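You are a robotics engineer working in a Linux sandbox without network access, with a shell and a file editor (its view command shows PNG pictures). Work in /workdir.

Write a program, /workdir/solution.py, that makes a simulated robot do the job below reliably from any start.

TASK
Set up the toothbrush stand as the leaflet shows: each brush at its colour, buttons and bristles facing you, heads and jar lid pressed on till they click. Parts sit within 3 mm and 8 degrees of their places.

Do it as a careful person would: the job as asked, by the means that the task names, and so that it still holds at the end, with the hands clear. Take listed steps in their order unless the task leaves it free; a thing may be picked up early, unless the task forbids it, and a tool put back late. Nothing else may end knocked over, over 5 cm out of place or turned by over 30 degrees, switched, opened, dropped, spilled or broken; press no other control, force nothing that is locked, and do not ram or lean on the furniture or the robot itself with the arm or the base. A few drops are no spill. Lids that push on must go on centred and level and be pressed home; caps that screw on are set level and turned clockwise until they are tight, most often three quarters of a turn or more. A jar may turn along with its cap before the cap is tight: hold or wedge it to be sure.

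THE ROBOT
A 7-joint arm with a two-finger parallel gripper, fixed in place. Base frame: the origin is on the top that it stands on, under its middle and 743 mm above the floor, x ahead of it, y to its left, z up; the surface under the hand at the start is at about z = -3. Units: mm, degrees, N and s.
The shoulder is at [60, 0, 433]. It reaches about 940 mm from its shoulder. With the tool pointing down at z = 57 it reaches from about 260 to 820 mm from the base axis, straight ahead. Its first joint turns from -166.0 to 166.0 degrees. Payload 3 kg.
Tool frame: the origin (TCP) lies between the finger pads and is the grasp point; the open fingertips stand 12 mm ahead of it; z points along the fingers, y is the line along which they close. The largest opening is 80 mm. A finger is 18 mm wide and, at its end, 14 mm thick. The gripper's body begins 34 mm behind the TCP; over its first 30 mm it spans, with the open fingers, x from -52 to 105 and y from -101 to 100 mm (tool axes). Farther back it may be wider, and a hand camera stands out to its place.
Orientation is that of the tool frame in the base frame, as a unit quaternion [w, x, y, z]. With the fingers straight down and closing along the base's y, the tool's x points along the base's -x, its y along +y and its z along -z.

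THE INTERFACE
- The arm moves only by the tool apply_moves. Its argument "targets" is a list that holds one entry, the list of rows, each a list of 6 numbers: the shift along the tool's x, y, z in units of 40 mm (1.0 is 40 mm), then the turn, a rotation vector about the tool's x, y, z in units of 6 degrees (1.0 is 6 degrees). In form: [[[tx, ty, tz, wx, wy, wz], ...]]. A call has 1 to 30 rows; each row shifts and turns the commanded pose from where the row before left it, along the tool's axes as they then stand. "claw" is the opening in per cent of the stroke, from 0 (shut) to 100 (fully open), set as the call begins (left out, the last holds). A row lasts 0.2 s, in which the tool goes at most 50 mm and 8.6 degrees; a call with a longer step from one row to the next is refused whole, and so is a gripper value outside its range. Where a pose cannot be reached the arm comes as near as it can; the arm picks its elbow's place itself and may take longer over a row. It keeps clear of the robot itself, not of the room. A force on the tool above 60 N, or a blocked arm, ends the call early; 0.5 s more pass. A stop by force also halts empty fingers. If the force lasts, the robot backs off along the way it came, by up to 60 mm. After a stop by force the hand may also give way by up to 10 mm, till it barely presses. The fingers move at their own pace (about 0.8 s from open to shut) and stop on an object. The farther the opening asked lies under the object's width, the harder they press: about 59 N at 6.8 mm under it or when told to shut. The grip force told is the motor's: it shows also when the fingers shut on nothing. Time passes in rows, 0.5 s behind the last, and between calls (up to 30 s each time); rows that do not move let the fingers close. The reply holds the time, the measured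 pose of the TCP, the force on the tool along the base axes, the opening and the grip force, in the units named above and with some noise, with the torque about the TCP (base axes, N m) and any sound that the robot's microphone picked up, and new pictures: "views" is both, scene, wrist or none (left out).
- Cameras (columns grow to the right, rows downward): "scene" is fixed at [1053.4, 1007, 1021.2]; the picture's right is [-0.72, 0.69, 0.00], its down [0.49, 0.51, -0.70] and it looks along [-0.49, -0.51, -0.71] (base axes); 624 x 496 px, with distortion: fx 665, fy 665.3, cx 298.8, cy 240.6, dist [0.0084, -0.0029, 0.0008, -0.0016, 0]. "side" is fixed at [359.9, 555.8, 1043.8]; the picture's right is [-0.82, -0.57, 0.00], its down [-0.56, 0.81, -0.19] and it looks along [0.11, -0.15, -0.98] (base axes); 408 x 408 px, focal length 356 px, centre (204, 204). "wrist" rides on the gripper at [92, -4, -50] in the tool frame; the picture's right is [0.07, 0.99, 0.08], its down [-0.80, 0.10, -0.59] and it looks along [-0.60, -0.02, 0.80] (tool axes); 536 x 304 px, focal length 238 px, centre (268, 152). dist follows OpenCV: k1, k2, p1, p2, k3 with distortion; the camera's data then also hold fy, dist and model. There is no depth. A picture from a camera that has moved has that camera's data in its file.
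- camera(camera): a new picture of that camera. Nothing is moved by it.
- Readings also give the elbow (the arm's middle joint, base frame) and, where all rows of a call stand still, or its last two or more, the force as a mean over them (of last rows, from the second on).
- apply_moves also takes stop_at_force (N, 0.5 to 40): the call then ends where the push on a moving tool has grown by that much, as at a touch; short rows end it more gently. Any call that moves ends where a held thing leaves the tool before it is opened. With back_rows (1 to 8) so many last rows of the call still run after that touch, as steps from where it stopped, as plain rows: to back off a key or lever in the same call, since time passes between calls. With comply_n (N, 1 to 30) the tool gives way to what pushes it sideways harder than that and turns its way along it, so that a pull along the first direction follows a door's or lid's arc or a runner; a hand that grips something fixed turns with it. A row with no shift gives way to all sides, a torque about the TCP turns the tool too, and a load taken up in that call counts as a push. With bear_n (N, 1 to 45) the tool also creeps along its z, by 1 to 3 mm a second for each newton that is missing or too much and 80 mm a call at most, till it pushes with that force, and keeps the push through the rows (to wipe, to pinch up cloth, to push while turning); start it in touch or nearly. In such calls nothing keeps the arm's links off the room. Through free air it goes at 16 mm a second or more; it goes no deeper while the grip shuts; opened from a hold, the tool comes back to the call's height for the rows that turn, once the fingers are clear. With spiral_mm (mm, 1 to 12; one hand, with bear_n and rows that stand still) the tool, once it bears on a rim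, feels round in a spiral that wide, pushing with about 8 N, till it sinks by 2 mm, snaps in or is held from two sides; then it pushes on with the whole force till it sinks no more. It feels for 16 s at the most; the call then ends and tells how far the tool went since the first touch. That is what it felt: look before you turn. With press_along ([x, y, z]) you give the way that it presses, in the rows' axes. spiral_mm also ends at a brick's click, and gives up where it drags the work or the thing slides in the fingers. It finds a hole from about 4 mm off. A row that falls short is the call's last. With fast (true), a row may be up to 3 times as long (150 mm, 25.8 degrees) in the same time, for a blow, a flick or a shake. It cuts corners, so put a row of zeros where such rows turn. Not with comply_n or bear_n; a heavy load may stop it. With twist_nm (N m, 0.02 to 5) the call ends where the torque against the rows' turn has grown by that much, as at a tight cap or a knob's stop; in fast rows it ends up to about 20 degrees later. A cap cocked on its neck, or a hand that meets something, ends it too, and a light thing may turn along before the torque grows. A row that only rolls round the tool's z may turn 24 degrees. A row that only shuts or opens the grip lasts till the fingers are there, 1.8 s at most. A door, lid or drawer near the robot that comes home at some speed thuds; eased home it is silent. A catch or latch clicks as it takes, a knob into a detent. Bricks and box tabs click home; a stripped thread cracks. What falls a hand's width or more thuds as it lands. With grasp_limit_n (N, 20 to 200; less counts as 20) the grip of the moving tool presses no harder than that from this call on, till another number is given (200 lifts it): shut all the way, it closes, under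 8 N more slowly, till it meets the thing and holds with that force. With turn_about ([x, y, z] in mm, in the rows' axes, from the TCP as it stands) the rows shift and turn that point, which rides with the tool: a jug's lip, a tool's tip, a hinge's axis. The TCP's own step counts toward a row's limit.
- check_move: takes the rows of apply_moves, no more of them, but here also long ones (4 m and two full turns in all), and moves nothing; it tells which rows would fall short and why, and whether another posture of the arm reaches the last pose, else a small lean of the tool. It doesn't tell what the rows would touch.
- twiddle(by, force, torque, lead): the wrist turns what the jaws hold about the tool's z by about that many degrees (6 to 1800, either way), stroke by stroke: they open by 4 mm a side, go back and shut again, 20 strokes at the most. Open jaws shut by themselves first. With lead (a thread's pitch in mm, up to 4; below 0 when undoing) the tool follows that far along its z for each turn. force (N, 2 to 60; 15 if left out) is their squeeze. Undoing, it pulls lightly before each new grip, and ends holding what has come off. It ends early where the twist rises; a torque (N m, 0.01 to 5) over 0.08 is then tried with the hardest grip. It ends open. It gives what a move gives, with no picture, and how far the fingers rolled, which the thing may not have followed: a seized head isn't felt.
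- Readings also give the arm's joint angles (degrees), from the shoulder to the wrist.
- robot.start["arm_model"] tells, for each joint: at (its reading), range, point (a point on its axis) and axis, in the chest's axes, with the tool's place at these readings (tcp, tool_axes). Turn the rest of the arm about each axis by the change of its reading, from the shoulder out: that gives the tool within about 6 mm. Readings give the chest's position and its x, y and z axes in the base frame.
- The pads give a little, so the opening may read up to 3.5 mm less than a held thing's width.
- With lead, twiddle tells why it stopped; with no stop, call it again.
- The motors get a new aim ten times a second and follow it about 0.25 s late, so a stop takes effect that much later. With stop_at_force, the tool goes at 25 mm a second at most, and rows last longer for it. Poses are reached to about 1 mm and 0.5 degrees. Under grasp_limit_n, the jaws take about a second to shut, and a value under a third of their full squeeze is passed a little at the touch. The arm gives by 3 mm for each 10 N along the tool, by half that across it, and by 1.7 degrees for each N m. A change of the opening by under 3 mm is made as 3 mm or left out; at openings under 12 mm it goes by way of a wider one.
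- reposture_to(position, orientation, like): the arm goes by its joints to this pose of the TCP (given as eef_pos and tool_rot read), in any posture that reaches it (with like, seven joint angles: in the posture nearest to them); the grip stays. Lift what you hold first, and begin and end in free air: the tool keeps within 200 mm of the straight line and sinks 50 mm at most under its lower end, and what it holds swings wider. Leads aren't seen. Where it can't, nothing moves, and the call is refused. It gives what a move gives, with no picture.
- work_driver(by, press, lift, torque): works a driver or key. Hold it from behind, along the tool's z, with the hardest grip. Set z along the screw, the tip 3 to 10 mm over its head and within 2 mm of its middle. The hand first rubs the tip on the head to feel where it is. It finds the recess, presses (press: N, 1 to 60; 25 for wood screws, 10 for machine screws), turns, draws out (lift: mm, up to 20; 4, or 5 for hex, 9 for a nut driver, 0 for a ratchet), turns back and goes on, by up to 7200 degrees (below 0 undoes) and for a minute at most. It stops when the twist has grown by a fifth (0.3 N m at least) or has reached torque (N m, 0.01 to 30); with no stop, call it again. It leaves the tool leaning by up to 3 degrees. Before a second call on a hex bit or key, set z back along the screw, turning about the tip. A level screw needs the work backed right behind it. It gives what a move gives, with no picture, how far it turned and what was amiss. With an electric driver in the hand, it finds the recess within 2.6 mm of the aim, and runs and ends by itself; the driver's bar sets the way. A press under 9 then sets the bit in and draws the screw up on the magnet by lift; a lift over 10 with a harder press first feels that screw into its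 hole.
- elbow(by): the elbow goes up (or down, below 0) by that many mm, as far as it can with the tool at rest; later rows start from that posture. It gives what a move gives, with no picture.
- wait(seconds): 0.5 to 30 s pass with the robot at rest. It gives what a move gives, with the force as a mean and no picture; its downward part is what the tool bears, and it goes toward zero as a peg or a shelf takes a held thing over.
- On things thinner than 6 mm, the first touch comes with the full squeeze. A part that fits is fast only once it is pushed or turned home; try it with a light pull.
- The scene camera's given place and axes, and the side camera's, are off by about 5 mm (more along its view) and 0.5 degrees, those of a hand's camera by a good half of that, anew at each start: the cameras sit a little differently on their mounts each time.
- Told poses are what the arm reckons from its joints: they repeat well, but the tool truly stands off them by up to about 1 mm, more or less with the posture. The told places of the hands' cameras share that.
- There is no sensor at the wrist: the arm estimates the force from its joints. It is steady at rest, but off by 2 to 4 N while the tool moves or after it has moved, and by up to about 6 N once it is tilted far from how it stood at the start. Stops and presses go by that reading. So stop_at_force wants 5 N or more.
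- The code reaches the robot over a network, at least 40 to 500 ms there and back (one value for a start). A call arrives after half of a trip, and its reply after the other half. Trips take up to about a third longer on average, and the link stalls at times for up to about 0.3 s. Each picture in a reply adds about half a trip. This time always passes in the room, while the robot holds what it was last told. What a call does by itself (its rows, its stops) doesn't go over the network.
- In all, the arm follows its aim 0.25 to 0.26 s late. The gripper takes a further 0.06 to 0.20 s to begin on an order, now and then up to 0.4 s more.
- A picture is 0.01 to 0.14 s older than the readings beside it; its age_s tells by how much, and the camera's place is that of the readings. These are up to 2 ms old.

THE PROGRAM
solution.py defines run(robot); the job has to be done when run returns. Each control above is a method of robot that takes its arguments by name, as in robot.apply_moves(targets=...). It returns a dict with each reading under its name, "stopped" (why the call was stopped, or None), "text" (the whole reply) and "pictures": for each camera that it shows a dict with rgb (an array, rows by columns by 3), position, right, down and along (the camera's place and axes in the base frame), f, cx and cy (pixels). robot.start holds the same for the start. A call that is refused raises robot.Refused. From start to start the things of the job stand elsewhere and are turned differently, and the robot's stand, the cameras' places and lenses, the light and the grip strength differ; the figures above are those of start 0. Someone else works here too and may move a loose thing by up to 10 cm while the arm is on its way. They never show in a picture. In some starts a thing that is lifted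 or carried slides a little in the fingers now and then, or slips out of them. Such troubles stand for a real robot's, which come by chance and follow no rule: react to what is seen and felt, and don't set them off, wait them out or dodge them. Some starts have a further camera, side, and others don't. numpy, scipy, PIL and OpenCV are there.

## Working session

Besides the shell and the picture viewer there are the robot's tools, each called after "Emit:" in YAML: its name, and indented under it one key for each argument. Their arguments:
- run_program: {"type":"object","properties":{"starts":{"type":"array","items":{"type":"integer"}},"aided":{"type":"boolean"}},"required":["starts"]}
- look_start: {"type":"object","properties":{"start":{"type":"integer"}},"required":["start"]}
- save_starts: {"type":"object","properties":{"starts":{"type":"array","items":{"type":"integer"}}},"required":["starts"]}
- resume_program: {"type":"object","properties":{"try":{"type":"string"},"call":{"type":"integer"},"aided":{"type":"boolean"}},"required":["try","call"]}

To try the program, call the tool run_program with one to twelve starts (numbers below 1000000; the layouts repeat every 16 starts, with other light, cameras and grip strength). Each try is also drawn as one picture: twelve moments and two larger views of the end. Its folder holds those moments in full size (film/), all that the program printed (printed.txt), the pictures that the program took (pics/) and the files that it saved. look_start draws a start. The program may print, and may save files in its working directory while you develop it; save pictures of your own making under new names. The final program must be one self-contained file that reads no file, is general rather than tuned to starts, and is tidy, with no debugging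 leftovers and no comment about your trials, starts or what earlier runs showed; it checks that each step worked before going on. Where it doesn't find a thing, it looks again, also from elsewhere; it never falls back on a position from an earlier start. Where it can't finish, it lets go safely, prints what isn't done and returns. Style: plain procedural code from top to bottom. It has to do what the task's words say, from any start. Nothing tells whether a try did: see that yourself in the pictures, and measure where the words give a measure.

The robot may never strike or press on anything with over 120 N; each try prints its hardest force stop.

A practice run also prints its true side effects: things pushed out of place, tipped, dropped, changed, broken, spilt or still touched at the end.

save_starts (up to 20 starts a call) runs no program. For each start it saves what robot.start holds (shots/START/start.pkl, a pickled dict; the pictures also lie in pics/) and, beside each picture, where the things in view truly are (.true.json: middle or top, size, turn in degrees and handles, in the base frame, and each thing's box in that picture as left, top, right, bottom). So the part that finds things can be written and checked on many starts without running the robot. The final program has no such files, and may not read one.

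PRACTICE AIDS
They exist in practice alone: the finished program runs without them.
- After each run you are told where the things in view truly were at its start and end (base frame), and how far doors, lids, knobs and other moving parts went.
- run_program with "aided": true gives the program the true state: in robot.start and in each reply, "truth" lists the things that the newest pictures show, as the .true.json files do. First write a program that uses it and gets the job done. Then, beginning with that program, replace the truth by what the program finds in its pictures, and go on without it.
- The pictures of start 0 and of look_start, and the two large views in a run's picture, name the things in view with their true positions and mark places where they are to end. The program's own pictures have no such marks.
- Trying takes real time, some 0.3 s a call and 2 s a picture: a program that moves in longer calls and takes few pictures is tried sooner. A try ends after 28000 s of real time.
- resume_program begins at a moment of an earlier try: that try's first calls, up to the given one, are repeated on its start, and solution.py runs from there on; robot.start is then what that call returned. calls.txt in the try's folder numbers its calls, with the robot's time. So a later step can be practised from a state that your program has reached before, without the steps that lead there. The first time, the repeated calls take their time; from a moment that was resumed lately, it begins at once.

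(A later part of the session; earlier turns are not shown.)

```bash
cd /workdir && cat src/40_survey*
```

```text
# ---------------------------------------------------------------- the survey

def new_job(robot):
    job = {"robot": robot, "clicks": 0, "held": None, "grip": None, "table": 0.0, "size": 1.0,
           "lowest": LEAFLET_HEIGHT + 40, "camera_error": np.eye(4), "parts": [], "holes": {},
           "things": {"robot": new_thing("robot", ROBOT_MOUNT, np.eye(4), spacing=14)}}
    note(job, robot.start)
    job["first_tool"] = job["tool"]
    job["shoulder"] = np.add(robot.start["chest position"], robot.start["arm_model"]["point"][0])
    job["mount"] = inverse(job["tool"]) @ new_view(job, robot.start["pictures"]["wrist"], True)["told"]
    job["hand"] = new_thing("hand", hand_shape(job["mount"][:3, 3]), spacing=25)
    return job


def new_parts(job):
    """The loose parts in the leaflet's order, each with the name of what it goes on."""
    listed = [("rail", "white", "stand")] + [("handle", colour, "rail") for colour in BRUSH_COLOURS]
    listed += [("head", colour, colour + " handle") for colour in BRUSH_COLOURS]
    listed += [("cup", "teal", "stand"), ("tube", "pink", "stand"), ("timer", "orange", "stand"),
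               ("jar", "white", "stand"), ("lid", "bamboo", "jar")]
    parts = []
    for kind, colour, base in listed:
        name = f"{colour} {kind}" if colour in BRUSH_COLOURS else kind
        part = new_thing(name, resized(SHAPES[kind], job["size"]), None, kind, colour)
        points, normals, paints = surface_of(part["shape"], 2.0)
        chosen = np.random.default_rng(0).permutation(np.flatnonzero([p in ("own", "inside", "white") for p in paints]))[:260]
        part.update(base=base, samples=(points[chosen], normals[chosen], paints[chosen]), placed=False, tries=0,
                    last_place=None)
        job["things"][name] = part
        parts.append(part)
    return parts


def outward_at(job, place):
    return bearing(place - job["shoulder"])


def look_at(job, target, side, lean, distance):
    """A picture of a point, from as near the wished direction and distance as the arm can get."""
    changes = product(range(-170, 181, 10), (0, -12, 12, -24), (0, 50, 110), (0, 25, -25, 50, -50))
    changes = sorted(changes, key=lambda change: np.abs(change) @ (1, 1.5, 0.4, 0.5))
    cloud = obstacles(job)
    for first in range(0, len(changes), 120):
        tools = [view_pose(job, target, side + a, lean + b, distance + c, d) for a, b, c, d in changes[first:first + 120]]
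        angles, spare = postures(job, tools)
        for tool in np.array(tools)[(spare > 4) & (arm_room(job, angles, cloud) > 15)]:
            if tool[2, 3] > job["table"] + SHAFT_TOP + 45 and hand_room(job, tool, 80, cloud) >= TRAVEL_ROOM:
                travel(job, tool, 80)
                return snap(job)
    raise Trouble("no pose for a picture is in reach")


def spot_leaflet(job, places):
    """The leaflet as a slab through the features that lie in one steep plane above the table."""
    heights = places[:, 2] - job["table"]
    places = places[(heights > 25) & (heights < LEAFLET_HEIGHT)]
    best = places[:0]
    for a, b, c in np.random.default_rng(0).choice(places, (600, 3)) if len(places) else ():
        normal = unit(np.cross(b - a, c - a))
        inside = places[np.abs((places - a) @ normal) < 5]
        if 0.3 < abs(normal[2]) < 0.7 and len(inside) > len(best):
            best = inside
    if len(best) < 15:
        return None
    middle = best.mean(axis=0)
    back = np.linalg.svd(best - middle, full_matrices=False)[2][2]
    back *= -np.sign(back[2])
    pose = frame(middle, bearing(back) - 90, 0, np.degrees(np.arcsin(back[2])))
    left, right = np.percentile(carry(inverse(pose), best)[:, 0], (2, 98))
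    half_width = max(LEAFLET_WIDTH - 10 - (right - left) / 2, LEAFLET_WIDTH / 2)
    pose = pose @ frame(((left + right) / 2, 0, (job["table"] - middle[2]) / pose[2, 2]))
    return new_thing("leaflet", [block(0, LEAFLET_HEIGHT / pose[2, 2], half_width, 2)], pose, spacing=10)


def survey_stand(job):
    """Finds the stand, the table's height, the parts' size and the leaflet, from above all that may be there."""
    scene = new_view(job, job["robot"].start["pictures"]["scene"], False)
    eye, along = scene["pose"][:3, 3], scene["pose"][:3, 2]
    middle = eye - along * eye[2] / along[2]
    pose, match = match_from_above([scene], SHAPES["stand"], middle, 350, 0)
    views = []
    for turn in (0, 30, -30):
        target = pose[:3, 3] if match > 0.35 else middle
        for side, lean in ((100, 15), (170, 35), (240, 25), (305, 10), (365, 22)):
            views.append(look_at(job, target, outward_at(job, target) + side + turn, lean, 420))
        places = calibrate(job, views)
        pose, match = match_from_above(views, SHAPES["stand"], target, 350, 0)
        stand = new_thing("stand", SHAPES["stand"])
        pose, support, job["size"] = fit_outline(job, stand, pose, views, (5, 5, 8, 0, 0, 3, 4),
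                                                 reaches=(5, 4, 3, 3, 2, 2, 1.5, 1))
        job["table"] = pose[2, 3]
        leaflet = spot_leaflet(job, places)
        if support > 0.4 and leaflet:
            job["things"]["stand"] = new_thing("stand", resized(SHAPES["stand"], job["size"]), pose, "stand")
            job["things"]["leaflet"], job["lowest"] = leaflet, job["table"]
            return views
    raise Trouble("the stand and its leaflet were not found")


def search_all(job, parts, views, middle, reach):
    """Looks for standing parts, the large ones first. Gives those that were not found."""
    parts = sorted(parts, key=lambda part: -np.prod(part["high"] - part["low"]))
    trusts = {}
    for part in parts:
        part["pose"] = None
    for part in parts + parts:
        if trusts.get(part["name"], 0) < SURE:
            trusts[part["name"]], part["pose"] = search(job, part, views, middle, reach)
    return [part for part in parts if trusts[part["name"]] < FOUND]


def survey(job):
    """Finds the stand and all the parts, and calibrates the hand camera on the way."""
    views = survey_stand(job)
    stand, scene = job["things"]["stand"], snap(job, "scene")
    middle = stand["pose"][:3, 3]
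    job["grey"] = {"wrist": stand_grey(job, views), "scene": stand_grey(job, [scene])}
    parts = new_parts(job)
    search_all(job, parts, views + [scene], middle, TABLE_REACH)
    for brushes in (True, False):
        places = [carry(part["pose"], part["middle"]) for part in parts
                  if part["pose"] is not None and (part["colour"] in BRUSH_COLOURS) == brushes]
        for side, lean in ((295, 10), (210, 15), (110, 10)) if places else ():
            target = np.median(places, axis=0)
            views.append(look_at(job, target, outward_at(job, target) + side, lean, 300))
        for side, lean in ((130, 25), (230, 5)) if brushes else ():
            views.append(look_at(job, middle, outward_at(job, middle) + side, lean, 270))
    calibrate(job, views)
    pose, _, factor = fit_outline(job, stand, stand["pose"], views, (2, 2, 3, 0, 0, 1, 2))
    job["size"], job["table"] = job["size"] * factor, pose[2, 3]
    job["things"]["stand"] = new_thing("stand", resized(SHAPES["stand"], job["size"]), pose, "stand")
    job["parts"] = new_parts(job)
    for part in search_all(job, job["parts"], views, middle, TABLE_REACH):
        part["pose"], part["last_place"] = None, middle if part["pose"] is None else part["pose"][:3, 3]
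    for part in job["parts"]:
        if part["kind"] == "handle" and part["pose"] is not None:
            part["pose"] = part["pose"] @ frame(yaw=button_turn(job, part, views)[0])


def search_round(job, part, place):
    """Looks at a place from three sides for a part in any pose. Tells whether it was found."""
    views = [look_at(job, place, outward_at(job, place) + side, 15, 310) for side in (300, 200, 100)]
    trust, pose = search(job, part, views, place, 250)
    if trust < SURE:
        trust, pose = max((trust, pose), search(job, part, views, place, 250, True), key=lambda found: found[0])
    if trust > FOUND:
        part["pose"] = pose
        if part["kind"] == "handle":
            part["pose"] = pose @ frame(yaw=button_turn(job, part, views)[0])
    return trust > FOUND


def find_again(job, part):
    """Looks for a lost part: first round its last place, then wherever its colour shows on the table."""
    if search_round(job, part, part["last_place"]):
        return
    stand = job["things"]["stand"]["pose"]
    views = []
    for x, side in product((-330, 0, 330), (100, 280)):
        place = carry(stand, (x, 0, 0))
        views.append(look_at(job, place, outward_at(job, place) + side, 25, 480))
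    views.append(snap(job, "scene"))
    for place in colour_patches(job, part, views, stand[:3, 3], TABLE_REACH, job["table"] + 20):
        if np.linalg.norm(place - job["shoulder"]) < 980 and search_round(job, part, place):
            return
    raise Trouble(f"the {part['name']} was not found")
```

```bash
cd /workdir && cat src/50_handling* src/60_main*
```

```text
# ---------------------------------------------------------------- choosing a grip

# For each kind: the points (x, z) to grip it at, best first, the camera's sides, the hardest squeeze,
# and how deep it goes into its seat.
ANY_SIDE, FOUR_SIDES = tuple(range(0, 360, 10)), (0, 90, 180, 270)
GRIPS = {
    "rail": ([(x, 16.5) for x in (0, 20, -20, 40, -40, 58, -58)], (0, 180), 200, PIN_TOP - PLATE_TOP),
    "handle": ([(0, 107), (0, 112)], ANY_SIDE, 200, RAIL_TOP),
    "head": ([(0, 60), (0, 70)], FOUR_SIDES, 200, SHAFT_TOP - HANDLE_TOP),
    "cup": ([(0, 62), (0, 70)], ANY_SIDE, 20, RING_TOP - PLATE_TOP),
    "tube": ([(0, 94)], FOUR_SIDES, 20, RING_TOP - PLATE_TOP),
    "timer": ([(0, 63), (0, 69)], ANY_SIDE, 25, RING_TOP - PLATE_TOP),
    "jar": ([(0, 32), (0, 40)], ANY_SIDE, 30, RING_TOP - PLATE_TOP),
    "lid": ([(0, 19.5)], ANY_SIDE, 200, LID_PLUG),
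}
# The offsets at which a part is tried, one after the other, when it lands on the rim of its seat.
FEELING_STEPS = [(0, 0), (0, 0)] + [carry(frame(yaw=angle), (radius, 0, 0))[:2]
                                    for radius, step in ((1.3, 60), (2.6, 36)) for angle in range(0, 360, step)]


def seat_of(job, part):
    """The pose in which a part belongs."""
    if part["kind"] == "handle":
        at = job["holes"][part["colour"]], HOLE_Y, 0
    elif part["kind"] in RINGS:
        at = RINGS[part["kind"]][0], RING_Y, PLATE_TOP
    else:
        at = {"rail": (0, PIN_Y, PLATE_TOP), "head": (0, 0, HANDLE_TOP), "lid": (0, 0, JAR_TOP - LID_PLUG)}[part["kind"]]
    place = carry(job["things"][part["base"]]["pose"], np.multiply(at, job["size"]))
    return frame(place, yaw_of(job["things"]["stand"]["pose"]))


def free_turns(part):
    """The turns about its own axis after which a part sits just as well."""
    return {"rail": (0,), "handle": (0,), "head": (0,), "tube": (0, 180)}.get(part["kind"], ANY_SIDE)


def width_in(part, hold):
    """A part's width between the pads; `hold` is the tool's pose in the part's frame."""
    x, y, z = carry(inverse(hold), part["cloud"]).T
    return np.ptp(y[(np.abs(x) < 9) & (z > -10) & (z < 12)])


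def opening_for(job, part, hold):
    """An opening that shares the free room evenly between the fingers' inner and outer sides."""
    least = width_in(part, hold) + LEAST_PLAY
    room = room_round(finger_shapes(least), part["pose"] @ hold, obstacles(job, [part]))
    return min(80.0, least + np.clip(room - LEAST_PLAY / 2, 0, 12))


def centred(part, hold):
    """A hold shifted along the closing line till the part is midway between the pads."""
    x, y, z = carry(inverse(hold), part["cloud"]).T
    y = y[(np.abs(x) < 9) & (z > -10) & (z < 12)]
    return hold @ frame((0, (y.min() + y.max()) / 2, 0))


def ease_of(job, part, pose, holds):
    """How comfortably the arm holds a part that has this pose, for each hold: from 0 (not at all) to 1."""
    tools = [pose @ hold for hold in holds]
    angles, spare = postures(job, tools)
    spare = np.minimum(spare, postures(job, [raised(tool, 45) for tool in tools])[1])
    cloud = obstacles(job, [part])
    ease = np.clip((spare - 2) / 8, 0, 1) * np.clip(arm_room(job, angles, cloud) / 15 + 0.7, 0, 1)
    cloud = cloud[np.linalg.norm(cloud - tools[0][:3, 3], axis=1) < 300]
    for n in np.flatnonzero(ease):
        fingers = room_round(finger_shapes(width_in(part, holds[n]) + LEAST_PLAY), tools[n], cloud, 6)
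        body = room_round(job["hand"]["shape"], tools[n], cloud, 12)
        ease[n] *= np.clip((fingers - 0.5) / 5.5, 0, 1) * np.clip((body - 2) / 10, 0, 1)
    eyes = np.array([(raised(tool, 25) @ job["mount"])[:3, 3] for tool in tools])
    blind = hidden(others(job, part), eyes, carry(pose, (0, 0, GRIPS[part["kind"]][3] + 8)))
    return ease * (1 - 0.6 * blind)


def choose_hold(job, part, seat):
    """The hold that suits both the part's present place and its seat: its ease, the hold, and the seat's turn."""
    points, sides = GRIPS[part["kind"]][:2]
    best = (0.0, None, None)
    for lean, (rank, (x, z)) in product((0, 10, -10, 20, -20, 30, 40), enumerate(points)):
        holds = [centred(part, tool_frame((x, 0, z * job["size"]), side, lean)) for side in sides]
        worth = (1 - abs(lean) / 80) * 0.92 ** rank
        if worth <= best[0] or room_round(job["hand"]["shape"], holds[0], part["cloud"]) < 1.5:
            continue
        at_start, at_seat = (ease_of(job, part, pose, holds) for pose in (part["pose"], seat))
        for (n, side), turn in product(enumerate(sides), free_turns(part)):
            score = worth * at_start[n] * at_seat[sides.index((side + turn) % 360)]
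            if score > best[0]:
                best = score, holds[n], turn
    return best


# ---------------------------------------------------------------- picking up

def read_tags(job, rail, view):
    """Notes which hole of the rail has which colour's tag. Tells whether they could be read."""
    patch = np.array(list(product(range(-9, 10, 3), (TAG_Y - 1.5, TAG_Y + 1.5), [RAIL_TOP])))
    pixels = np.array([project(view, carry(rail["pose"], (patch + (x, 0, 0)) * job["size"])) for x in HOLES_X])
    match = np.array([pick_out(paint_map(job, view, colour), pixels).mean(axis=1) for colour in BRUSH_COLOURS])
    colours, holes = linear_sum_assignment(match, maximize=True)
    job["holes"] = {colour: HOLES_X[hole] for colour, hole in zip(BRUSH_COLOURS, holes)}
    return np.sort(match[colours, holes])[1] > 0.4


def still_there(job, part, views):
    """Measures a part again near its known pose. If it is not there, it counts as lost."""
    turns = LOOKS[part["kind"]][2] > 0 or tilt_of(part["pose"]) > 10
    trust, pose = measure(job, part, views, [part["pose"]], 0, (2, 2, 0.2, 0, 0, 4 * turns))
    part["last_place"] = carry(part["pose"], part["middle"])
    part["pose"] = pose if trust > FOUND else None
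    return trust > FOUND


def in_plain_sight(job, part, view):
    points = carry(part["pose"], part["samples"][0][:60])
    shown = pick_out(open_pixels(view), project(view, points)) > 0
    return np.mean(shown & ~hidden(others(job, part), points, view["pose"][:3, 3])) > 0.7


def size_up(job, part):
    """Looks at a part and its neighbours till its place and its way round are known. Gives the last picture."""
    views = []
    for turn in (0, 0, 40, -40, 100, -100, 180):
        middle, handle = carry(part["pose"], part["middle"]), part["kind"] == "handle"
        side = yaw_of(part["pose"]) - 90 if part["kind"] in ("handle", "rail") else swing_and_side(job["tool"])[1]
        views.append(look_at(job, middle, side + turn, 0 if handle else 15, 230))
        near = [other for other in job["parts"] if other is not part and not other["placed"]
                and np.linalg.norm(other["pose"][:3, 3] - middle) < 200 and in_plain_sight(job, other, views[-1])]
        gone = [other for other in near if paint_judge(job, other, views[-1:], carry(other["pose"], other["middle"]))(
            [other["pose"]])[0] < 0.15]
        if not all([still_there(job, other, views[-1:]) for other in [part] + gone]):
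            raise Trouble(f"things have moved at the {part['name']}")
        if handle:
            angle, seen = button_turn(job, part, views)
            part["pose"] = part["pose"] @ frame(yaw=angle)
            if seen or turn == 180:
                return views[-1]
        elif part["kind"] != "rail" or read_tags(job, part, views[-1]):
            return views[-1]
    raise Trouble("the rail's colour tags could not be read")


def top_of(part):
    return carry(part["pose"], part["cloud"])[:, 2].max()


def shut_on(job, part, width):
    """Closes the fingers on a part; on the soft tube, step by step till they just hold it."""
    limit = GRIPS[part["kind"]][2]
    if part["kind"] == "tube":
        for opening in np.arange(job["gap"] - 3.2, max(width - 12, 2), -3.2):
            if stand_still(job, 3, claw=opening / 0.8, grasp_limit_n=limit)["grip_force"] > 2.2:
                break
    else:
        stand_still(job, 4, claw=0, grasp_limit_n=limit)
    return job["reply"]["grip_force"] > 2 and max(width - 11, 3) < job["gap"] < width + 4


def pick_up(job, part):
    """Grips a part and lifts it clear. Gives the turn of its seat that the hold was chosen for."""
    views = [size_up(job, part)]
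    ease, hold, turn = choose_hold(job, part, seat_of(job, part))
    if not ease:
        raise Trouble(f"there is no room to grip the {part['name']}")

    def tool_over(height):
        return raised(part["pose"] @ hold, top_of(part) + height - (part["pose"] @ hold)[2, 3])

    travel(job, tool_over(30), opening_for(job, part, hold))
    views.append(snap(job))
    if not (still_there(job, part, views[1:]) and still_there(job, part, views)):
        raise Trouble(f"the {part['name']} has moved")
    go_straight(job, tool_over(17))
    if not go_straight(job, part["pose"] @ hold, 4, stop_at_force=7):
        raise Trouble(f"the fingers met something at the {part['name']}")
    if not shut_on(job, part, width_in(part, hold)):
        raise Trouble(f"the fingers missed the {part['name']}")
    part["taken_from"] = part["pose"]
    job["held"], job["grip"] = part, inverse(centred(part, inverse(part["pose"]) @ job["tool"]))
    go_straight(job, raised(job["tool"], 35), 10)
    return turn


# ---------------------------------------------------------------- putting in place

def set_grip(job, pose):
    job["held"]["pose"], job["grip"] = pose, inverse(job["tool"]) @ pose


def measure_grip(job, view):
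    """Measures how the part sits in the fingers, and whether it has slid down in them."""
    part = job["held"]
    axes = tool_frame(job["tool"][:3, 3], swing_and_side(job["tool"])[1])
    turn = 2 * (LOOKS[part["kind"]][2] > 0)
    slid = best_fit(job, part, part["pose"], [view], (0, 0.5, 6, 0.5, 0, turn), axes)[0]
    start = slid if abs(slid[2, 3] - part["pose"][2, 3]) > 2 else part["pose"]
    set_grip(job, best_fit(job, part, start, [view], (1, 0.5, 0.1, 0.5, 0.5, turn), axes)[0])


def measure_base(job, base, view):
    """Measures a thing that a part goes on. What is fitted on the stand moves with the stand."""
    turn = 0.5 * (base["kind"] in ("stand", "rail"))
    pose, support = best_fit(job, base, base["pose"], [view], (2, 2, 0.15, 0, 0, turn))
    if support > FOUND:
        for part in job["parts"]:
            if part["placed"] and base["kind"] == "stand":
                part["pose"] = pose @ inverse(base["pose"]) @ part["pose"]
        base["pose"] = pose
    return support > FOUND


def settle(job, goal):
    """Goes gently to a pose and makes up what the joints' friction leaves. Tells whether nothing was touched."""
    for _ in range(3):
        if not go_straight(job, goal, 3, stop_at_force=6):
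            return False
        if np.hypot(*(goal - job["tool"])[:2, 3]) < 0.4 and np.linalg.norm(turn_of(inverse(goal) @ job["tool"])) < 0.3:
            break
    return True


def press(job, force):
    stand_still(job, 6, bear_n=force, press_along=(-job["tool"][2, :3]).tolist())


def sits_right(job, part, views, pose):
    """Measures a part near a pose. Tells whether it is within the limits of its seat."""
    turns = LOOKS[part["kind"]][2] > 0
    trust, pose = measure(job, part, views, [pose], 0, (2, 2, 0.2, 0.3, 0.3, 3 * turns))
    miss = inverse(seat_of(job, part)) @ pose
    turned = min(abs(wrap(yaw_of(miss) - turn)) for turn in free_turns(part))
    if trust > FOUND:
        part["pose"] = pose
    return trust > FOUND and np.hypot(*miss[:2, 3]) < 3 and abs(miss[2, 3]) < 3 and max(turned, tilt_of(miss)) < 5.5


def put_in(job, part, turn):
    """Carries the held part to its seat, lowers it in by feel and presses it home where it has to click."""
    depth, clicks = GRIPS[part["kind"]][3] * job["size"], job["clicks"]

    def tool_at(height, aside=(0, 0)):
        return shifted(seat_of(job, part) @ frame(yaw=turn), (*aside, height)) @ inverse(job["grip"])

    def height():
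        return part["pose"][2, 3] - seat_of(job, part)[2, 3]

    travel(job, tool_at(depth + 18))
    for number, aside in enumerate(FEELING_STEPS):
        if number < 2:
            view = snap(job)
            measure_grip(job, view)
            if not measure_base(job, job["things"][part["base"]], view):
                raise Trouble(f"the {part['base']} has moved")
        if settle(job, tool_at(depth + 3, aside)):
            go_straight(job, tool_at(-1 if part["kind"] == "tube" else -3, aside), 1.5, stop_at_force=6)
        if height() > depth + 1.5:
            set_grip(job, raised(part["pose"], depth - height()))
        elif height() < depth - 1.5 and part["kind"] in ("head", "lid"):
            for force in (14, 22, 30, 38, 45):
                if job["clicks"] == clicks:
                    press(job, force)
            press(job, 3)
            if job["clicks"] > clicks:
                return
        elif height() < depth - 1.5:
            if height() > 2 and part["kind"] != "tube":
                press(job, 12)
            if sits_right(job, part, [snap(job)], seat_of(job, part) @ frame(yaw=turn)):
                return
        go_straight(job, tool_at(depth + (4 if number else 10), aside), 5)
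    raise Trouble(f"the {part['name']} did not go in")


def let_go(job):
    """Opens the fingers and draws them up over the part."""
    part, job["held"] = job["held"], None
    stand_still(job, 3, claw=max(opening_for(job, part, inverse(job["grip"])), min(job["gap"] + 7, 80)) / 0.8)
    go_straight(job, raised(job["tool"], top_of(part) + 30 - job["tool"][2, 3]), 12)


# ---------------------------------------------------------------- the job

LEAFLET_STEPS = (("rail",), ("handle",), ("head",), ("cup", "tube"), ("timer", "jar"), ("lid",))


def left_of_step(job):
    """The parts still to be fitted in the first step that is not done."""
    for kinds in LEAFLET_STEPS:
        left = [part for part in job["parts"] if part["kind"] in kinds and not part["placed"]]
        if left:
            return left
    return []


def next_part(job):
    """The part of this step that is easiest to fit now and does not bar the way for a last one."""
    left = left_of_step(job)

    def merit(part):
        ease, pose = choose_hold(job, part, seat_of(job, part))[0], part["pose"]
        part["pose"] = seat_of(job, part)
        after = [choose_hold(job, other, seat_of(job, other))[0] for other in left if other is not part and len(left) == 2]
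        part["pose"] = pose
        return (ease + 1e-4) * (min(after, default=1) + 0.01) * 0.5 ** part["tries"]

    return max(left, key=merit) if len(left) > 1 else left[0]


def inspect(job, parts):
    """Checks fitted parts from the front. One that is not right counts as not fitted."""
    stand = job["things"]["stand"]
    doubtful = list(parts)
    for turn in (0, 35, -35):
        middle = np.mean([carry(part["pose"], part["middle"]) for part in doubtful], axis=0)
        view = look_at(job, middle, yaw_of(stand["pose"]) - 90 + turn, 0, 260)
        measure_base(job, stand, view)
        for part in doubtful:
            part["placed"] = sits_right(job, part, [view], part["pose"])
            if part["kind"] == "handle":
                angle, seen = button_turn(job, part, [view])
                part["pose"] = part["pose"] @ frame(yaw=angle * seen)
                part["placed"] = seen and sits_right(job, part, [view], part["pose"])
        doubtful = [part for part in doubtful if not part["placed"]]
        if not doubtful:
            return


def back_off(job):
    """After a trouble: puts a held part back where it was taken, and lifts the open hand."""
    part = job["held"]
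    if part:
        travel(job, raised(part["taken_from"], 25) @ inverse(job["grip"]))
        go_straight(job, raised(part["taken_from"], -1) @ inverse(job["grip"]), 2, stop_at_force=6)
        let_go(job)
    elif job["gap"] < 79:
        stand_still(job, 3, claw=min(job["gap"] + 12 * (job["reply"]["grip_force"] > 1), 80) / 0.8)
        go_straight(job, raised(job["tool"], 50), 12)


def fit_next(job):
    """Fits one part, and checks the whole step after its last part."""
    for part in job["parts"]:
        if part["pose"] is None:
            find_again(job, part)
    part, last = next_part(job), len(left_of_step(job)) == 1
    part["tries"] += 1
    turn = pick_up(job, part)
    put_in(job, part, turn)
    let_go(job)
    part["placed"] = True
    if part["kind"] in ("head", "lid"):
        part["pose"] = seat_of(job, part)
    elif last:
        kinds = next(kinds for kinds in LEAFLET_STEPS if part["kind"] in kinds)
        inspect(job, [other for other in job["parts"] if other["kind"] in kinds])


def run(robot):
    job = new_job(robot)
    troubles = 0
    try:
        survey(job)
        while left_of_step(job) and troubles < MOST_TROUBLES:
            try:
                fit_next(job)
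            except Trouble as trouble:
                print("Trying again:", trouble)
                troubles += 1
                back_off(job)
    except (Trouble, robot.Refused) as trouble:
        print("Stopped:", trouble)
    go_straight(job, raised(job["tool"], max(0, 330 - job["tool"][2, 3])))
    left = [part["name"] for part in job["parts"] if not part["placed"]]
    print("Not done: " + ", ".join(left) if left else "The stand is set up.")
```

```bash
cd /workdir && cat dev/hook.py dev/common.py dev/t_plan.py mk.sh lg.sh dev/resume.py dev/x1.py; ls dev runs
```

```text
# ================= dev hook
import pickle as _pk, time as _tm, traceback as _tb, copy as _cp
np.set_printoptions(precision=2,suppress=True,linewidth=220)
_L=[]; _V=[]; _T={}; _J=[None]; _N=[0]; _D=[0]; _S=[]; _TX=[]
_TN={'rail':'white brush rail','cup':'teal rinsing cup','tube':'pink toothpaste tube','timer':'orange sand timer','jar':'white floss pick jar','lid':'bamboo jar lid','stand':'toothbrush stand'}
for _c in BRUSH_COLOURS:
    for _k in ('handle','head'): _TN[f'{_c} {_k}']=f'{_c} toothbrush {_k}'
def _f(a):
    if isinstance(a,dict): return a.get('name') or ('v%s'%a.get('n') if 'rgb' in a else 'job')
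    if isinstance(a,np.ndarray) and a.shape==(4,4):
        if a[2,2]<-0.3: sw,sd=swing_and_side(a); return 'T[%.1f %.1f %.1f s%.1f l%.1f]'%(*a[:3,3],sd,np.degrees(np.linalg.norm(sw)))
        return 'P[%.1f %.1f %.1f y%.1f t%.1f]'%(*a[:3,3],yaw_of(a),tilt_of(a))
    if isinstance(a,(list,tuple)): return '('+' '.join(_f(x) for x in a[:7])+')'
    if isinstance(a,(float,np.floating)): return '%.2f'%a
    return str(a)[:60]
def _log(s): _L.append('%4d %s%s'%(_N[0],'  '*_D[0],s))
def _tr(n):
    t=_T.get(_TN.get(n)); return '' if not t else ' TRUE[%g %g %g y%g t%g]'%(*t['centre'][:2],t['foot_top_z'][0],t['yaw'],t.get('tilt',0))
def _state(job):
    s={k:_cp.deepcopy(v) for k,v in job.items() if k not in ('robot','things','hand','held','reply','parts','views')}
    s['held']=job['held'] and job['held']['name']
    s['things']={n:{k:_cp.deepcopy(v) for k,v in t.items() if k not in (('cloud','samples','views') if n=='leaflet' else ('cloud','samples','shape','low','high','middle','views'))} for n,t in job['things'].items()}
    return s
def _wrap(name,quiet=False):
    fn=globals().get(name)
    if fn is None: return
    def w(*a,**k):
        _log(name+' '+' '.join(_f(x) for x in a[1:])+(' '+_f(a[1]['pose']) if len(a)>1 and isinstance(a[1],dict) and 'name' in a[1] else '')); at=len(_L); _D[0]+=1; t=_tm.process_time()
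        if name in('pick_up','put_in','fit_part','inspect'): _S.append((name,_f(a[1]),_N[0],_state(a[0])))
        try: r=fn(*a,**k)
        except Exception as e: _log('!! '+repr(e)); raise
        finally: _D[0]-=1
        tail=' -> '+_f(r)+(' '+_f(a[1]['pose'])+_tr(a[1]['name']) if len(a)>1 and isinstance(a[1],dict) and 'name' in a[1] and not quiet else '')+(' %.0fs'%(_tm.process_time()-t) if _tm.process_time()-t>2 else '')
        if at==len(_L): _L[-1]+=tail
        else: _log('/'+name+tail)
        return r
    globals()[name]=w
class _R:
    def __init__(s,r): s._r=r; s.start=r.start; s.Refused=r.Refused
    def __getattr__(s,n):
        def call(**k):
            r=getattr(s._r,n)(**k); _N[0]+=1
            for t in r.get('truth') or []: _T[t['name']]=t
            snd=[l for l in r['text'].split('\n') if any(x in l for x in ('sound','click','snap','thud','heard','spiral','felt','sank'))]
            _log('. %s n%d %s p%s F%s gap%.1f g%.0f %s %s'%(n[:5],len(k.get('targets',[[]])[0]),' '.join(f'{a}={_f(b)}' for a,b in k.items() if a!='targets'),np.array(r['eef_pos']),np.array(r['ft_force']),r['finger_gap'],r['grip_force'],(r['stopped'] or '')[:46],' '.join(snd)))
            if r['stopped'] and 'as much as' not in r['stopped']: _TX.append(r['text'])
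            return r
        return call
_snap=snap
def snap(job,*a,**k):
    v=_snap(job,*a,**k); v['n']=len(_V); _V.append((v,_state(job),dict(_T),_N[0])); _L[-1]+=' =v%d'%v['n']; return v
for _n in 'survey_stand find_again choose_hold size_up pick_up put_in button_turn fit_part inspect press_home sits_right refind_stand recover park search_round back_off'.split(): _wrap(_n)
_best_fit=best_fit
def best_fit(job,thing,pose,views,*a,**k):
    r=_best_fit(job,thing,pose,views,*a,**k)
    if len(views)<3: _log('fit %s %s %s -> %s %.2f%s'%(thing['name'],_f(views),_f(pose),_f(r[0]),r[1],_tr(thing['name'])))
    return r
_search=search
def search(job,part,views,*a,**k):
    r=_search(job,part,views,*a,**k); _log('search %s %d views %s -> %s%s'%(part['name'],len(views),_f(a[1:]),_f(r),_tr(part['name']))); return r
_run=run
def run(robot):
    for t in robot.start.get('truth') or []: _T[t['name']]=t
    try: _run(_R(robot))
    except Exception: print(_tb.format_exc()[-200:]); _log(_tb.format_exc())
    open('texts.txt','w').write('\n\n'.join(_TX))
    open('log.txt','w').write('\n'.join(_L)+'\n')
    _pk.dump(dict(start=robot.start,states=_S,views=[({k:v[k] for k in ('rgb','told','on_hand','pose','tool','gap','focal','centre','n')},s,t,n) for v,s,t,n in _V]),open('rec.pkl','wb'))
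    print('calls',_N[0],'pics',len(_V),'cpu',round(_tm.process_time()))
import sys,pickle,glob,time,types,os
os.environ.setdefault('OMP_NUM_THREADS','1'); os.environ.setdefault('OPENBLAS_NUM_THREADS','1')
for f in sorted(glob.glob('/workdir/src/[1-9]*.py')): exec(compile(open(f).read(),f,'exec'))
np.set_printoptions(precision=2,suppress=True,linewidth=190)
TN={'rail':'white brush rail','cup':'teal rinsing cup','tube':'pink toothpaste tube','timer':'orange sand timer','jar':'white floss pick jar','lid':'bamboo jar lid','stand':'toothbrush stand'}
for c in BRUSH_COLOURS:
    for k in ('handle','head'): TN[f'{c} {k}']=f'{c} toothbrush {k}'
def tpose(T,n):
    t=T[TN[n]]; return frame((*t['centre'][:2],t['foot_top_z'][0]),t['yaw'])
def load(f):
    d=pickle.load(open(f,'rb')); job=new_job(types.SimpleNamespace(start=d['start']))
    return d,job
SURV=sorted(glob.glob('/workdir/runs/00[56]_*/survey.pkl'))
def load2(f):
    d,job=load(f); job['size']=d['size']; job['table']=d['stand'][2,3]
    job['things']['stand']=new_thing('stand',resized(SHAPES['stand'],d['size']),d['stand'],'stand')
    if 'leaflet' in d: job['things']['leaflet']=d['leaflet']
    job['grey']={'wrist':stand_grey(job,d['views']),'scene':stand_grey(job,d['scenes'])}
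    return d,job,new_parts(job)
def overlay(job,th,pose,v,size=300):
    P,_=visible_outline(job,th,pose,v); allp=project(v,carry(pose,th['cloud'])); allp=np.clip(allp,0,v['rgb'].shape[1::-1])
    lo,hi=allp.min(0),allp.max(0); c=(lo+hi)/2; k=size/((hi-lo).max()+16); sg=-1 if v['on_hand'] else 1
    M=np.array([[sg*k,0,size/2-sg*k*c[0]],[0,sg*k,size/2-sg*k*c[1]]])
    m=cv2.warpAffine(np.ascontiguousarray(v['rgb'][...,::-1]),M,(size,size),flags=cv2.INTER_CUBIC); m=(255*(m/255.)**.75).astype(np.uint8)
    for p in project(v,carry(pose,P))@M[:,:2].T+M[:,2]: cv2.circle(m,tuple(np.round(p*8).astype(int)),5,(255,255,0),-1,cv2.LINE_AA,3)
    return m
def sheet(O,n,f='/workdir/v/a.png'):
    O=list(O)+[0*O[0]]*(-len(O)%n); cv2.imwrite(f,np.vstack([np.hstack(O[i:i+n]) for i in range(0,len(O),n)]))
def rec(run):
    return pickle.load(open(f'/workdir/runs/{run}/rec.pkl','rb'))
def job_at(R,state):
    import copy
    job=new_job(types.SimpleNamespace(start=R['start'])); T=state['things']
    job.update(copy.deepcopy({k:v for k,v in state.items() if k!='things'}))
    if 'leaflet' in T: job['things']['leaflet']=new_thing('leaflet',T['leaflet']['shape'],spacing=10)
    if 'stand' in T: job['things']['stand']=new_thing('stand',resized(SHAPES['stand'],job['size']),None,'stand')
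    job['parts']=new_parts(job)
    for n,t in T.items():
        if n in job['things']: job['things'][n].update(copy.deepcopy(t))
    job['held']=job['held'] and job['things'][job['held']]
    return job
def at(R,n):
    v,s,T,call=R['views'][n]; return dict(v),job_at(R,s),T
def show(v,k=1.0,txt=''):
    m=np.ascontiguousarray(v['rgb'][::-1,::-1,::-1] if v['on_hand'] else v['rgb'][...,::-1]); m=cv2.resize(m,(int(536*k),int(304*k)),interpolation=cv2.INTER_CUBIC); m=(255*(m/255.)**.8).astype(np.uint8); cv2.putText(m,txt or 'v%d'%v['n'],(3,15),0,.5,(255,255,255)); return m
exec(open('/workdir/dev/common.py').read())
for f in sorted(glob.glob('/workdir/shots/*/start.pkl'),key=lambda f:int(f.split('/')[-2]))[int(sys.argv[1])::2]:
    import json
    st=pickle.load(open(f,'rb')); job=new_job(types.SimpleNamespace(start=st)); T={}
    for g in glob.glob(os.path.dirname(f)+'/pics/*.true.json'):
        j=json.load(open(g))
        for t in (j if isinstance(j,list) else j['things']): T[t['name']]=t
    S=tpose(T,'stand'); job['size']=np.ptp(T[TN['red handle']]['foot_top_z'])/SHAFT_TOP; job['table']=S[2,3]
    job['things']['stand']=new_thing('stand',resized(SHAPES['stand'],job['size']),S,'stand'); job['holes']=dict(zip(BRUSH_COLOURS,HOLES_X))
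    parts=new_parts(job); o=[]; t=time.time()
    for p in parts: p['pose']=tpose(T,p['name'])
    job['parts']=parts; L=T[[n for n in T if 'leaflet' in n][0]] if any('leaflet' in n for n in T) else None
    if L: job['things']['leaflet']=new_thing('leaflet',[block(0,310,215,2)],frame((*L['centre'][:2],job['table']),L['yaw'])@frame((0,-97,0),0,0,-30),spacing=10)
    while any(not p['placed'] for p in parts):
        p=next_part(job); seat=seat_of(job,p); e,hold,turn=choose_hold(job,p,seat)
        if e:
            seat=seat@frame(yaw=turn); c=obstacles(job,[p])
            if e<.45: o.append('%s %.2f l%d %d,%d;'%(p['name'][0]+p['kind']+('%d'%round(yaw_of(hold)) if p['kind'] in('head','tube') else '%d'%hold[0,3] if p['kind']=='rail' else ''),e,np.degrees(np.arcsin(hold[2,0])).round(),*[room_round(job['hand']['shape'],q@hold,c) for q in (p['pose'],seat)]))
        else: o.append(p['name']+':NONE')
        p['pose']=seat; p['placed']=True
    print(f.split('/')[-2],round(time.time()-t),' '.join(o),flush=True)
#!/bin/sh
cd /workdir; cat src/[1-9]*.py $1 $2 > solution.py; python -m py_compile solution.py && wc -l solution.py
#!/bin/sh
# usage: lg.sh run 'from-regex' 'to-regex' [width]
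awk "/$2/{f=1} f{print} f&&/$3/{exit}" /workdir/runs/$1/log.txt | sed 's/ apply / /; s/stop_at_force/saf/; s/grasp_limit_n/gl/; s/views=wrist/pic/; s/: the force on the tool.*//; s/  */ /g' | cut -c1-${4:-150}
# usage: resume.py run name part experiment.py  -> builds solution.py that restores the job at that state
import sys,pickle,base64,zlib,glob
run,name,part,exp=sys.argv[1:5]; nth=int(sys.argv[5]) if len(sys.argv)>5 else 0
R=pickle.load(open(f'/workdir/runs/{run}/rec.pkl','rb'))
n,p,call,state=[s for s in R['states'] if s[0]==name and s[1]==part][nth]
st={k:v for k,v in R['start'].items() if k not in('pictures','truth')}
blob=base64.b64encode(zlib.compress(pickle.dumps((st,state)))).decode()
src=''.join(open(f).read() for f in sorted(glob.glob('/workdir/src/[1-9]*.py')))
src+=f'''

def restore(robot):
    import pickle,base64,zlib
    st,job=pickle.loads(zlib.decompress(base64.b64decode("{blob}")))
    now=robot.start; robot.start=st; job['robot']=robot; T=job['things']; job['things']={{}}
    for n,t in T.items():
        th=new_thing(n,ROBOT_MOUNT,spacing=14) if n=='robot' else new_thing(n,t['shape'],spacing=10) if n=='leaflet' else new_thing(n,resized(SHAPES['stand'],job['size']),None,'stand') if n=='stand' else None
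        if th: job['things'][n]=th
    job['parts']=new_parts(job)
    for n,t in T.items(): job['things'][n].update(t)
    job['hand']=new_thing("hand", hand_shape(job["mount"][:3, 3]), spacing=25)
    job['held']=job['held'] and job['things'][job['held']]
    note(job,now); return job
'''+open(exp).read()+open('/workdir/dev/hook.py').read()
open('/workdir/solution.py','w').write(src); print('call',call)
def run(robot):
    job=restore(robot); part=job['things']['tube']
    hold=tool_frame((0,0,84),180,0); goal=part['pose']@hold
    travel(job,raised(goal,50),40); go_straight(job,goal,5)
    for g in (22,19,16,13,10,7):
        r=stand_still(job,2,claw=g/0.8,grasp_limit_n=20); snap(job); print(g,r['finger_gap'],r['grip_force'],job['gap'],job['reply']['grip_force'],r['stopped'])
        if job['reply']['grip_force']>4: break
    f0=robot.wait(seconds=1)['ft_force']
    print(go_straight(job,raised(goal,30),10)); snap(job); print(f0,robot.wait(seconds=1)['ft_force'],_tr('tube'))
    go_straight(job,goal,5)
    stand_still(job,2,claw=50); go_straight(job,raised(goal,80)); snap(job)
dev:
ba.py
base0.py
common.py
ex1.py
ex2.py
ex3.py
ex4.py
found_17.pkl
found_19.pkl
found_2.pkl
found_20.pkl
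found_21.pkl
found_22.pkl
found_23.pkl
found_28.pkl
found_29.pkl
found_8.pkl
geo.py
hook.py
meas.py
meas2.py
rect.py
rect2.py
resume.py
shapefit.py
surv_17.pkl
surv_19.pkl
surv_2.pkl
surv_20.pkl
surv_21.pkl
surv_22.pkl
surv_23.pkl
surv_28.pkl
surv_29.pkl
surv_8.pkl
t_btn.py
t_cal.py
t_col.py
t_cup.py
t_find.py
t_fing.py
t_pin.py
t_plan.py
t_stand.py
views0.pkl
x1.py

runs:
002_start1
003_start0
004_start0
005_start2
005_start8
006_start17
006_start19
006_start20
006_start21
006_start22
006_start23
006_start28
006_start29
007_start0
007_start4
008_start0
009_start0
009_start4
010_start4
011_start4
```

```bash
cd /workdir && sed -i "s/job\['table'\]=S\[2,3\]/job['table']=job['lowest']=S[2,3]/" dev/t_plan.py && sed -i "s/job\['table'\]=d\['stand'\]\[2,3\]/job['table']=job['lowest']=d['stand'][2,3]/" dev/common.py && (python dev/t_plan.py 0 > /tmp/p0 2>&1 & python dev/t_plan.py 1 > /tmp/p1 2>&1; wait; cat /tmp/p0 /tmp/p1)
```

```text
0 19 ttube-90 0.20 l-10 26,22;
2 15 rrail-20 0.17 l10 6,26;
4 13 rrail20 0.31 l0 10,26;
6 12 ttube-90 0.15 l-20 26,26;
8 14 
11 12 
13 17 bhead180 0.41 l40 26,26;
15 17 rail:NONE green head:NONE ttube90 0.25 l-10 26,22;
1 21 rrail0 0.35 l0 10,26; yellow head:NONE ttube90 0.39 l-10 26,20;
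3 17 
5 13 rrail58 0.40 l0 10,26;
7 13 rrail58 0.38 l0 11,26;
9 13 
12 12 
14 20 rrail-58 0.21 l-10 14,19; bhead180 0.01 l40 26,26;
```

```bash
cd /workdir && ./mk.sh dev/hook.py
```

```text
1534 solution.py
```

Emit:
run_program:
  starts: [3,8,9,12]
  aided: true

```text
start 3: the program ran to its end; ended at 3243 s after 1566 calls; force stops 0; side effects: none; picture: runs/012_start3/film.png
truly, at the start (base frame, mm): toothbrush stand middle [559.0, 130.0, 11.0], turned 137.0 degrees; white brush rail middle [374.0, 305.0, 10.0], turned 61.0 degrees; red toothbrush handle middle [780.0, -8.0, 70.0], turned 143.0 degrees; red toothbrush head middle [811.0, 51.0, 38.0], turned 81.0 degrees; yellow toothbrush handle middle [745.0, 35.0, 70.0], turned 48.0 degrees; yellow toothbrush head middle [789.0, 70.0, 38.0], turned 142.0 degrees; green toothbrush handle middle [815.0, -50.0, 70.0], turned -105.0 degrees; green toothbrush head middle [862.0, -18.0, 38.0], turned 148.0 degrees; blue toothbrush handle middle [849.0, -93.0, 70.0], turned 153.0 degrees; blue toothbrush head middle [898.0, -31.0, 38.0], turned 166.0 degrees; teal rinsing cup middle [219.0, 354.0, 38.0], turned -44.0 degrees; pink toothpaste tube middle [264.0, 325.0, 55.0], turned -101.0 degrees; orange sand timer middle [245.0, 438.0, 36.0], turned -84.0 degrees; white floss pick jar middle [293.0, 387.0, 22.0], turned 112.0 degrees; bamboo jar lid middle [278.0, 471.0, 10.0], turned 117.0 degrees; brush stand leaflet middle [425.0, -79.0, 125.0], turned 134.0 degrees
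truly, at the end (base frame, mm): toothbrush stand middle [559.0, 131.0, 11.0], turned 137.0 degrees; white brush rail middle [534.0, 105.0, 17.0], turned 137.0 degrees; red toothbrush handle middle [596.0, 45.0, 77.0], turned 137.0 degrees; red toothbrush head middle [811.0, 51.0, 38.0], turned 81.0 degrees; yellow toothbrush handle middle [552.0, 84.0, 77.0], turned 137.0 degrees; yellow toothbrush head middle [789.0, 70.0, 38.0], turned 142.0 degrees; green toothbrush handle middle [513.0, 123.0, 77.0], turned 137.0 degrees; green toothbrush head middle [862.0, -18.0, 38.0], turned 148.0 degrees; blue toothbrush handle middle [471.0, 162.0, 77.0], turned 137.0 degrees; blue toothbrush head middle [898.0, -31.0, 38.0], turned 166.0 degrees; teal rinsing cup middle [219.0, 354.0, 38.0], turned -44.0 degrees; pink toothpaste tube middle [264.0, 325.0, 55.0], turned -101.0 degrees; orange sand timer middle [245.0, 438.0, 36.0], turned -84.0 degrees; white floss pick jar middle [293.0, 387.0, 22.0], turned 112.0 degrees; bamboo jar lid middle [278.0, 471.0, 10.0], turned 117.0 degrees; brush stand leaflet middle [425.0, -79.0, 125.0], turned 134.0 degrees
Trying again: the red handle did not go in
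Trying again: the red handle has moved
Trying again: the fingers met something at the red handle
Trying again: the fingers met something at the red handle
Trying again: the red handle did not go in
Trying again: the red handle has moved
Trying again: the fingers met something at the red handle
Trying again: the yellow handle did not go in
Not done: red handle, yellow handle, red head, yellow head, green head, blue head, cup, tube, timer, jar, lid
calls 1566 pics 333 cpu 139

start 8: the program ran to its end; ended at 2317 s after 1216 calls; force stops 0; side effects: none; picture: runs/012_start8/film.png
truly, at the start (base frame, mm): toothbrush stand middle [389.0, 370.0, 11.0], turned 145.0 degrees; white brush rail middle [259.0, 576.0, 10.0], turned 50.0 degrees; red toothbrush handle middle [525.0, 182.0, 71.0], turned 120.0 degrees; red toothbrush head middle [659.0, 129.0, 38.0], turned 135.0 degrees; yellow toothbrush handle middle [633.0, 53.0, 71.0], turned 156.0 degrees; yellow toothbrush head middle [701.0, 114.0, 38.0], turned 152.0 degrees; green toothbrush handle middle [597.0, 96.0, 71.0], turned -54.0 degrees; green toothbrush head middle [613.0, 214.0, 38.0], turned 141.0 degrees; blue toothbrush handle middle [561.0, 139.0, 71.0], turned -130.0 degrees; blue toothbrush head middle [579.0, 215.0, 38.0], turned 80.0 degrees; teal rinsing cup middle [119.0, 631.0, 39.0], turned 130.0 degrees; pink toothpaste tube middle [189.0, 581.0, 56.0], turned -2.0 degrees; orange sand timer middle [141.0, 688.0, 37.0], turned 64.0 degrees; white floss pick jar middle [218.0, 657.0, 23.0], turned 54.0 degrees; bamboo jar lid middle [232.0, 728.0, 10.0], turned 27.0 degrees; brush stand leaflet middle [157.0, 258.0, 125.0], turned 135.0 degrees
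truly, at the end (base frame, mm): toothbrush stand middle [390.0, 371.0, 11.0], turned 146.0 degrees; white brush rail middle [369.0, 342.0, 17.0], turned 146.0 degrees; red toothbrush handle middle [439.0, 292.0, 78.0], turned 142.0 degrees; red toothbrush head middle [440.0, 294.0, 167.0], turned 145.0 degrees; yellow toothbrush handle middle [392.0, 324.0, 78.0], turned 146.0 degrees; yellow toothbrush head middle [393.0, 326.0, 167.0], turned 145.0 degrees; green toothbrush handle middle [344.0, 358.0, 78.0], turned 146.0 degrees; green toothbrush head middle [345.0, 359.0, 167.0], turned 145.0 degrees; blue toothbrush handle middle [295.0, 389.0, 78.0], turned 148.0 degrees; blue toothbrush head middle [297.0, 391.0, 167.0], turned 145.0 degrees; teal rinsing cup middle [484.0, 346.0, 46.0], turned 97.0 degrees; pink toothpaste tube middle [427.0, 384.0, 63.0], turned -35.0 degrees; orange sand timer middle [382.0, 414.0, 44.0], turned 149.0 degrees; white floss pick jar middle [333.0, 449.0, 30.0], turned -133.0 degrees; bamboo jar lid middle [224.0, 716.0, 10.0], turned 29.0 degrees; rinsing things board middle [197.0, 619.0, -3.0], turned 140.0 degrees
Trying again: the jar slipped out of the fingers
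Trying again: the lid has moved
Trying again: the lid did not go in
Trying again: the lid did not go in
Trying again: the lid did not go in
Trying again: the lid did not go in
Trying again: the lid did not go in
Stopped: the lid slipped out of the fingers
Not done: lid
calls 1216 pics 179 cpu 94

start 9: the program ran to its end; ended at 594 s after 295 calls; force stops 0; side effects: none; picture: runs/012_start9/film.png
truly, at the start (base frame, mm): toothbrush stand middle [462.0, 244.0, 11.0], turned 152.0 degrees; white brush rail middle [232.0, 410.0, 9.0], turned 44.0 degrees; red toothbrush handle middle [690.0, 91.0, 72.0], turned 34.0 degrees; red toothbrush head middle [814.0, 110.0, 39.0], turned 118.0 degrees; yellow toothbrush handle middle [800.0, 60.0, 72.0], turned 159.0 degrees; yellow toothbrush head middle [727.0, 162.0, 39.0], turned 166.0 degrees; green toothbrush handle middle [745.0, 76.0, 72.0], turned -32.0 degrees; green toothbrush head middle [655.0, 194.0, 39.0], turned -164.0 degrees; blue toothbrush handle middle [635.0, 107.0, 72.0], turned -140.0 degrees; blue toothbrush head middle [778.0, 155.0, 39.0], turned 155.0 degrees; teal rinsing cup middle [92.0, 469.0, 39.0], turned 144.0 degrees; pink toothpaste tube middle [140.0, 423.0, 57.0], turned -31.0 degrees; orange sand timer middle [140.0, 513.0, 37.0], turned 43.0 degrees; white floss pick jar middle [184.0, 469.0, 22.0], turned 149.0 degrees; bamboo jar lid middle [214.0, 553.0, 9.0], turned 27.0 degrees; brush stand leaflet middle [403.0, -20.0, 124.0], turned 146.0 degrees
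truly, at the end (base frame, mm): toothbrush stand middle [464.0, 245.0, 11.0], turned 151.0 degrees; white brush rail middle [445.0, 213.0, 17.0], turned 151.0 degrees; red toothbrush handle middle [522.0, 168.0, 80.0], turned 158.0 degrees; red toothbrush head middle [814.0, 110.0, 39.0], turned 118.0 degrees; yellow toothbrush handle middle [470.0, 196.0, 80.0], turned 152.0 degrees; yellow toothbrush head middle [727.0, 163.0, 39.0], turned 166.0 degrees; green toothbrush handle middle [417.0, 225.0, 80.0], turned 152.0 degrees; green toothbrush head middle [655.0, 194.0, 39.0], turned -164.0 degrees; blue toothbrush handle middle [366.0, 255.0, 80.0], turned 151.0 degrees; blue toothbrush head middle [778.0, 155.0, 39.0], turned 155.0 degrees; teal rinsing cup middle [92.0, 469.0, 39.0], turned 144.0 degrees; pink toothpaste tube middle [140.0, 423.0, 57.0], turned -31.0 degrees; orange sand timer middle [140.0, 513.0, 37.0], turned 43.0 degrees; white floss pick jar middle [184.0, 469.0, 22.0], turned 149.0 degrees; bamboo jar lid middle [214.0, 553.0, 9.0], turned 27.0 degrees; brush stand leaflet middle [403.0, -20.0, 124.0], turned 146.0 degrees
Trying again: the rail did not go in
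Trying again: the arm fell short of its goal
Trying again: the arm fell short of its goal
Trying again: the arm fell short of its goal
Trying again: the arm fell short of its goal
Trying again: the arm fell short of its goal
Trying again: the arm fell short of its goal
Trying again: the arm fell short of its goal
Not done: red handle, red head, yellow head, green head, blue head, cup, tube, timer, jar, lid
calls 295 pics 53 cpu 78

start 12: the program ran to its end; ended at 647 s after 243 calls; force stops 0; side effects: none; picture: runs/012_start12/film.png
truly, at the start (base frame, mm): toothbrush stand middle [482.0, 161.0, 17.0], turned 118.0 degrees; white brush rail middle [392.0, 479.0, 16.0], turned 51.0 degrees; red toothbrush handle middle [650.0, -92.0, 75.0], turned 11.0 degrees; red toothbrush head middle [699.0, -80.0, 44.0], turned 121.0 degrees; yellow toothbrush handle middle [678.0, -138.0, 75.0], turned -83.0 degrees; yellow toothbrush head middle [647.0, 51.0, 44.0], turned 128.0 degrees; green toothbrush handle middle [592.0, 1.0, 75.0], turned 137.0 degrees; green toothbrush head middle [733.0, -93.0, 44.0], turned 133.0 degrees; blue toothbrush handle middle [605.0, -70.0, 75.0], turned 42.0 degrees; blue toothbrush head middle [670.0, 3.0, 44.0], turned 142.0 degrees; teal rinsing cup middle [244.0, 518.0, 43.0], turned 176.0 degrees; pink toothpaste tube middle [302.0, 465.0, 61.0], turned -174.0 degrees; orange sand timer middle [312.0, 573.0, 42.0], turned -82.0 degrees; white floss pick jar middle [353.0, 549.0, 28.0], turned 67.0 degrees; bamboo jar lid middle [384.0, 619.0, 16.0], turned -149.0 degrees; toothbrush board middle [659.0, -54.0, 9.0], turned 122.0 degrees
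truly, at the end (base frame, mm): toothbrush stand middle [482.0, 161.0, 17.0], turned 118.0 degrees; white brush rail middle [452.0, 146.0, 23.0], turned 118.0 degrees; red toothbrush handle middle [488.0, 69.0, 83.0], turned 116.0 degrees; red toothbrush head middle [744.0, -39.0, 15.0], turned -57.0 degrees; yellow toothbrush handle middle [462.0, 119.0, 83.0], turned 114.0 degrees; yellow toothbrush head middle [647.0, 51.0, 44.0], turned 128.0 degrees; green toothbrush handle middle [436.0, 170.0, 83.0], turned 115.0 degrees; green toothbrush head middle [761.0, -66.0, 15.0], turned 133.0 degrees; blue toothbrush handle middle [677.0, -93.0, 28.0], turned 78.0 degrees; blue toothbrush head middle [670.0, 3.0, 44.0], turned 141.0 degrees; teal rinsing cup middle [244.0, 518.0, 43.0], turned 176.0 degrees; pink toothpaste tube middle [302.0, 465.0, 61.0], turned -174.0 degrees; orange sand timer middle [312.0, 573.0, 42.0], turned -82.0 degrees; white floss pick jar middle [353.0, 549.0, 28.0], turned 67.0 degrees; bamboo jar lid middle [384.0, 619.0, 16.0], turned -149.0 degrees; toothbrush board middle [659.0, -54.0, 9.0], turned 122.0 degrees
Trying again: the blue handle slipped out of the fingers
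Trying again: things have moved at the blue handle
Trying again: there is no room to grip the blue handle
Trying again: there is no room to grip the blue handle
Trying again: there is no room to grip the blue handle
Trying again: there is no room to grip the blue handle
Trying again: there is no room to grip the blue handle
Trying again: there is no room to grip the blue handle
Not done: blue handle, red head, yellow head, green head, blue head, cup, tube, timer, jar, lid
calls 243 pics 85 cpu 94
```

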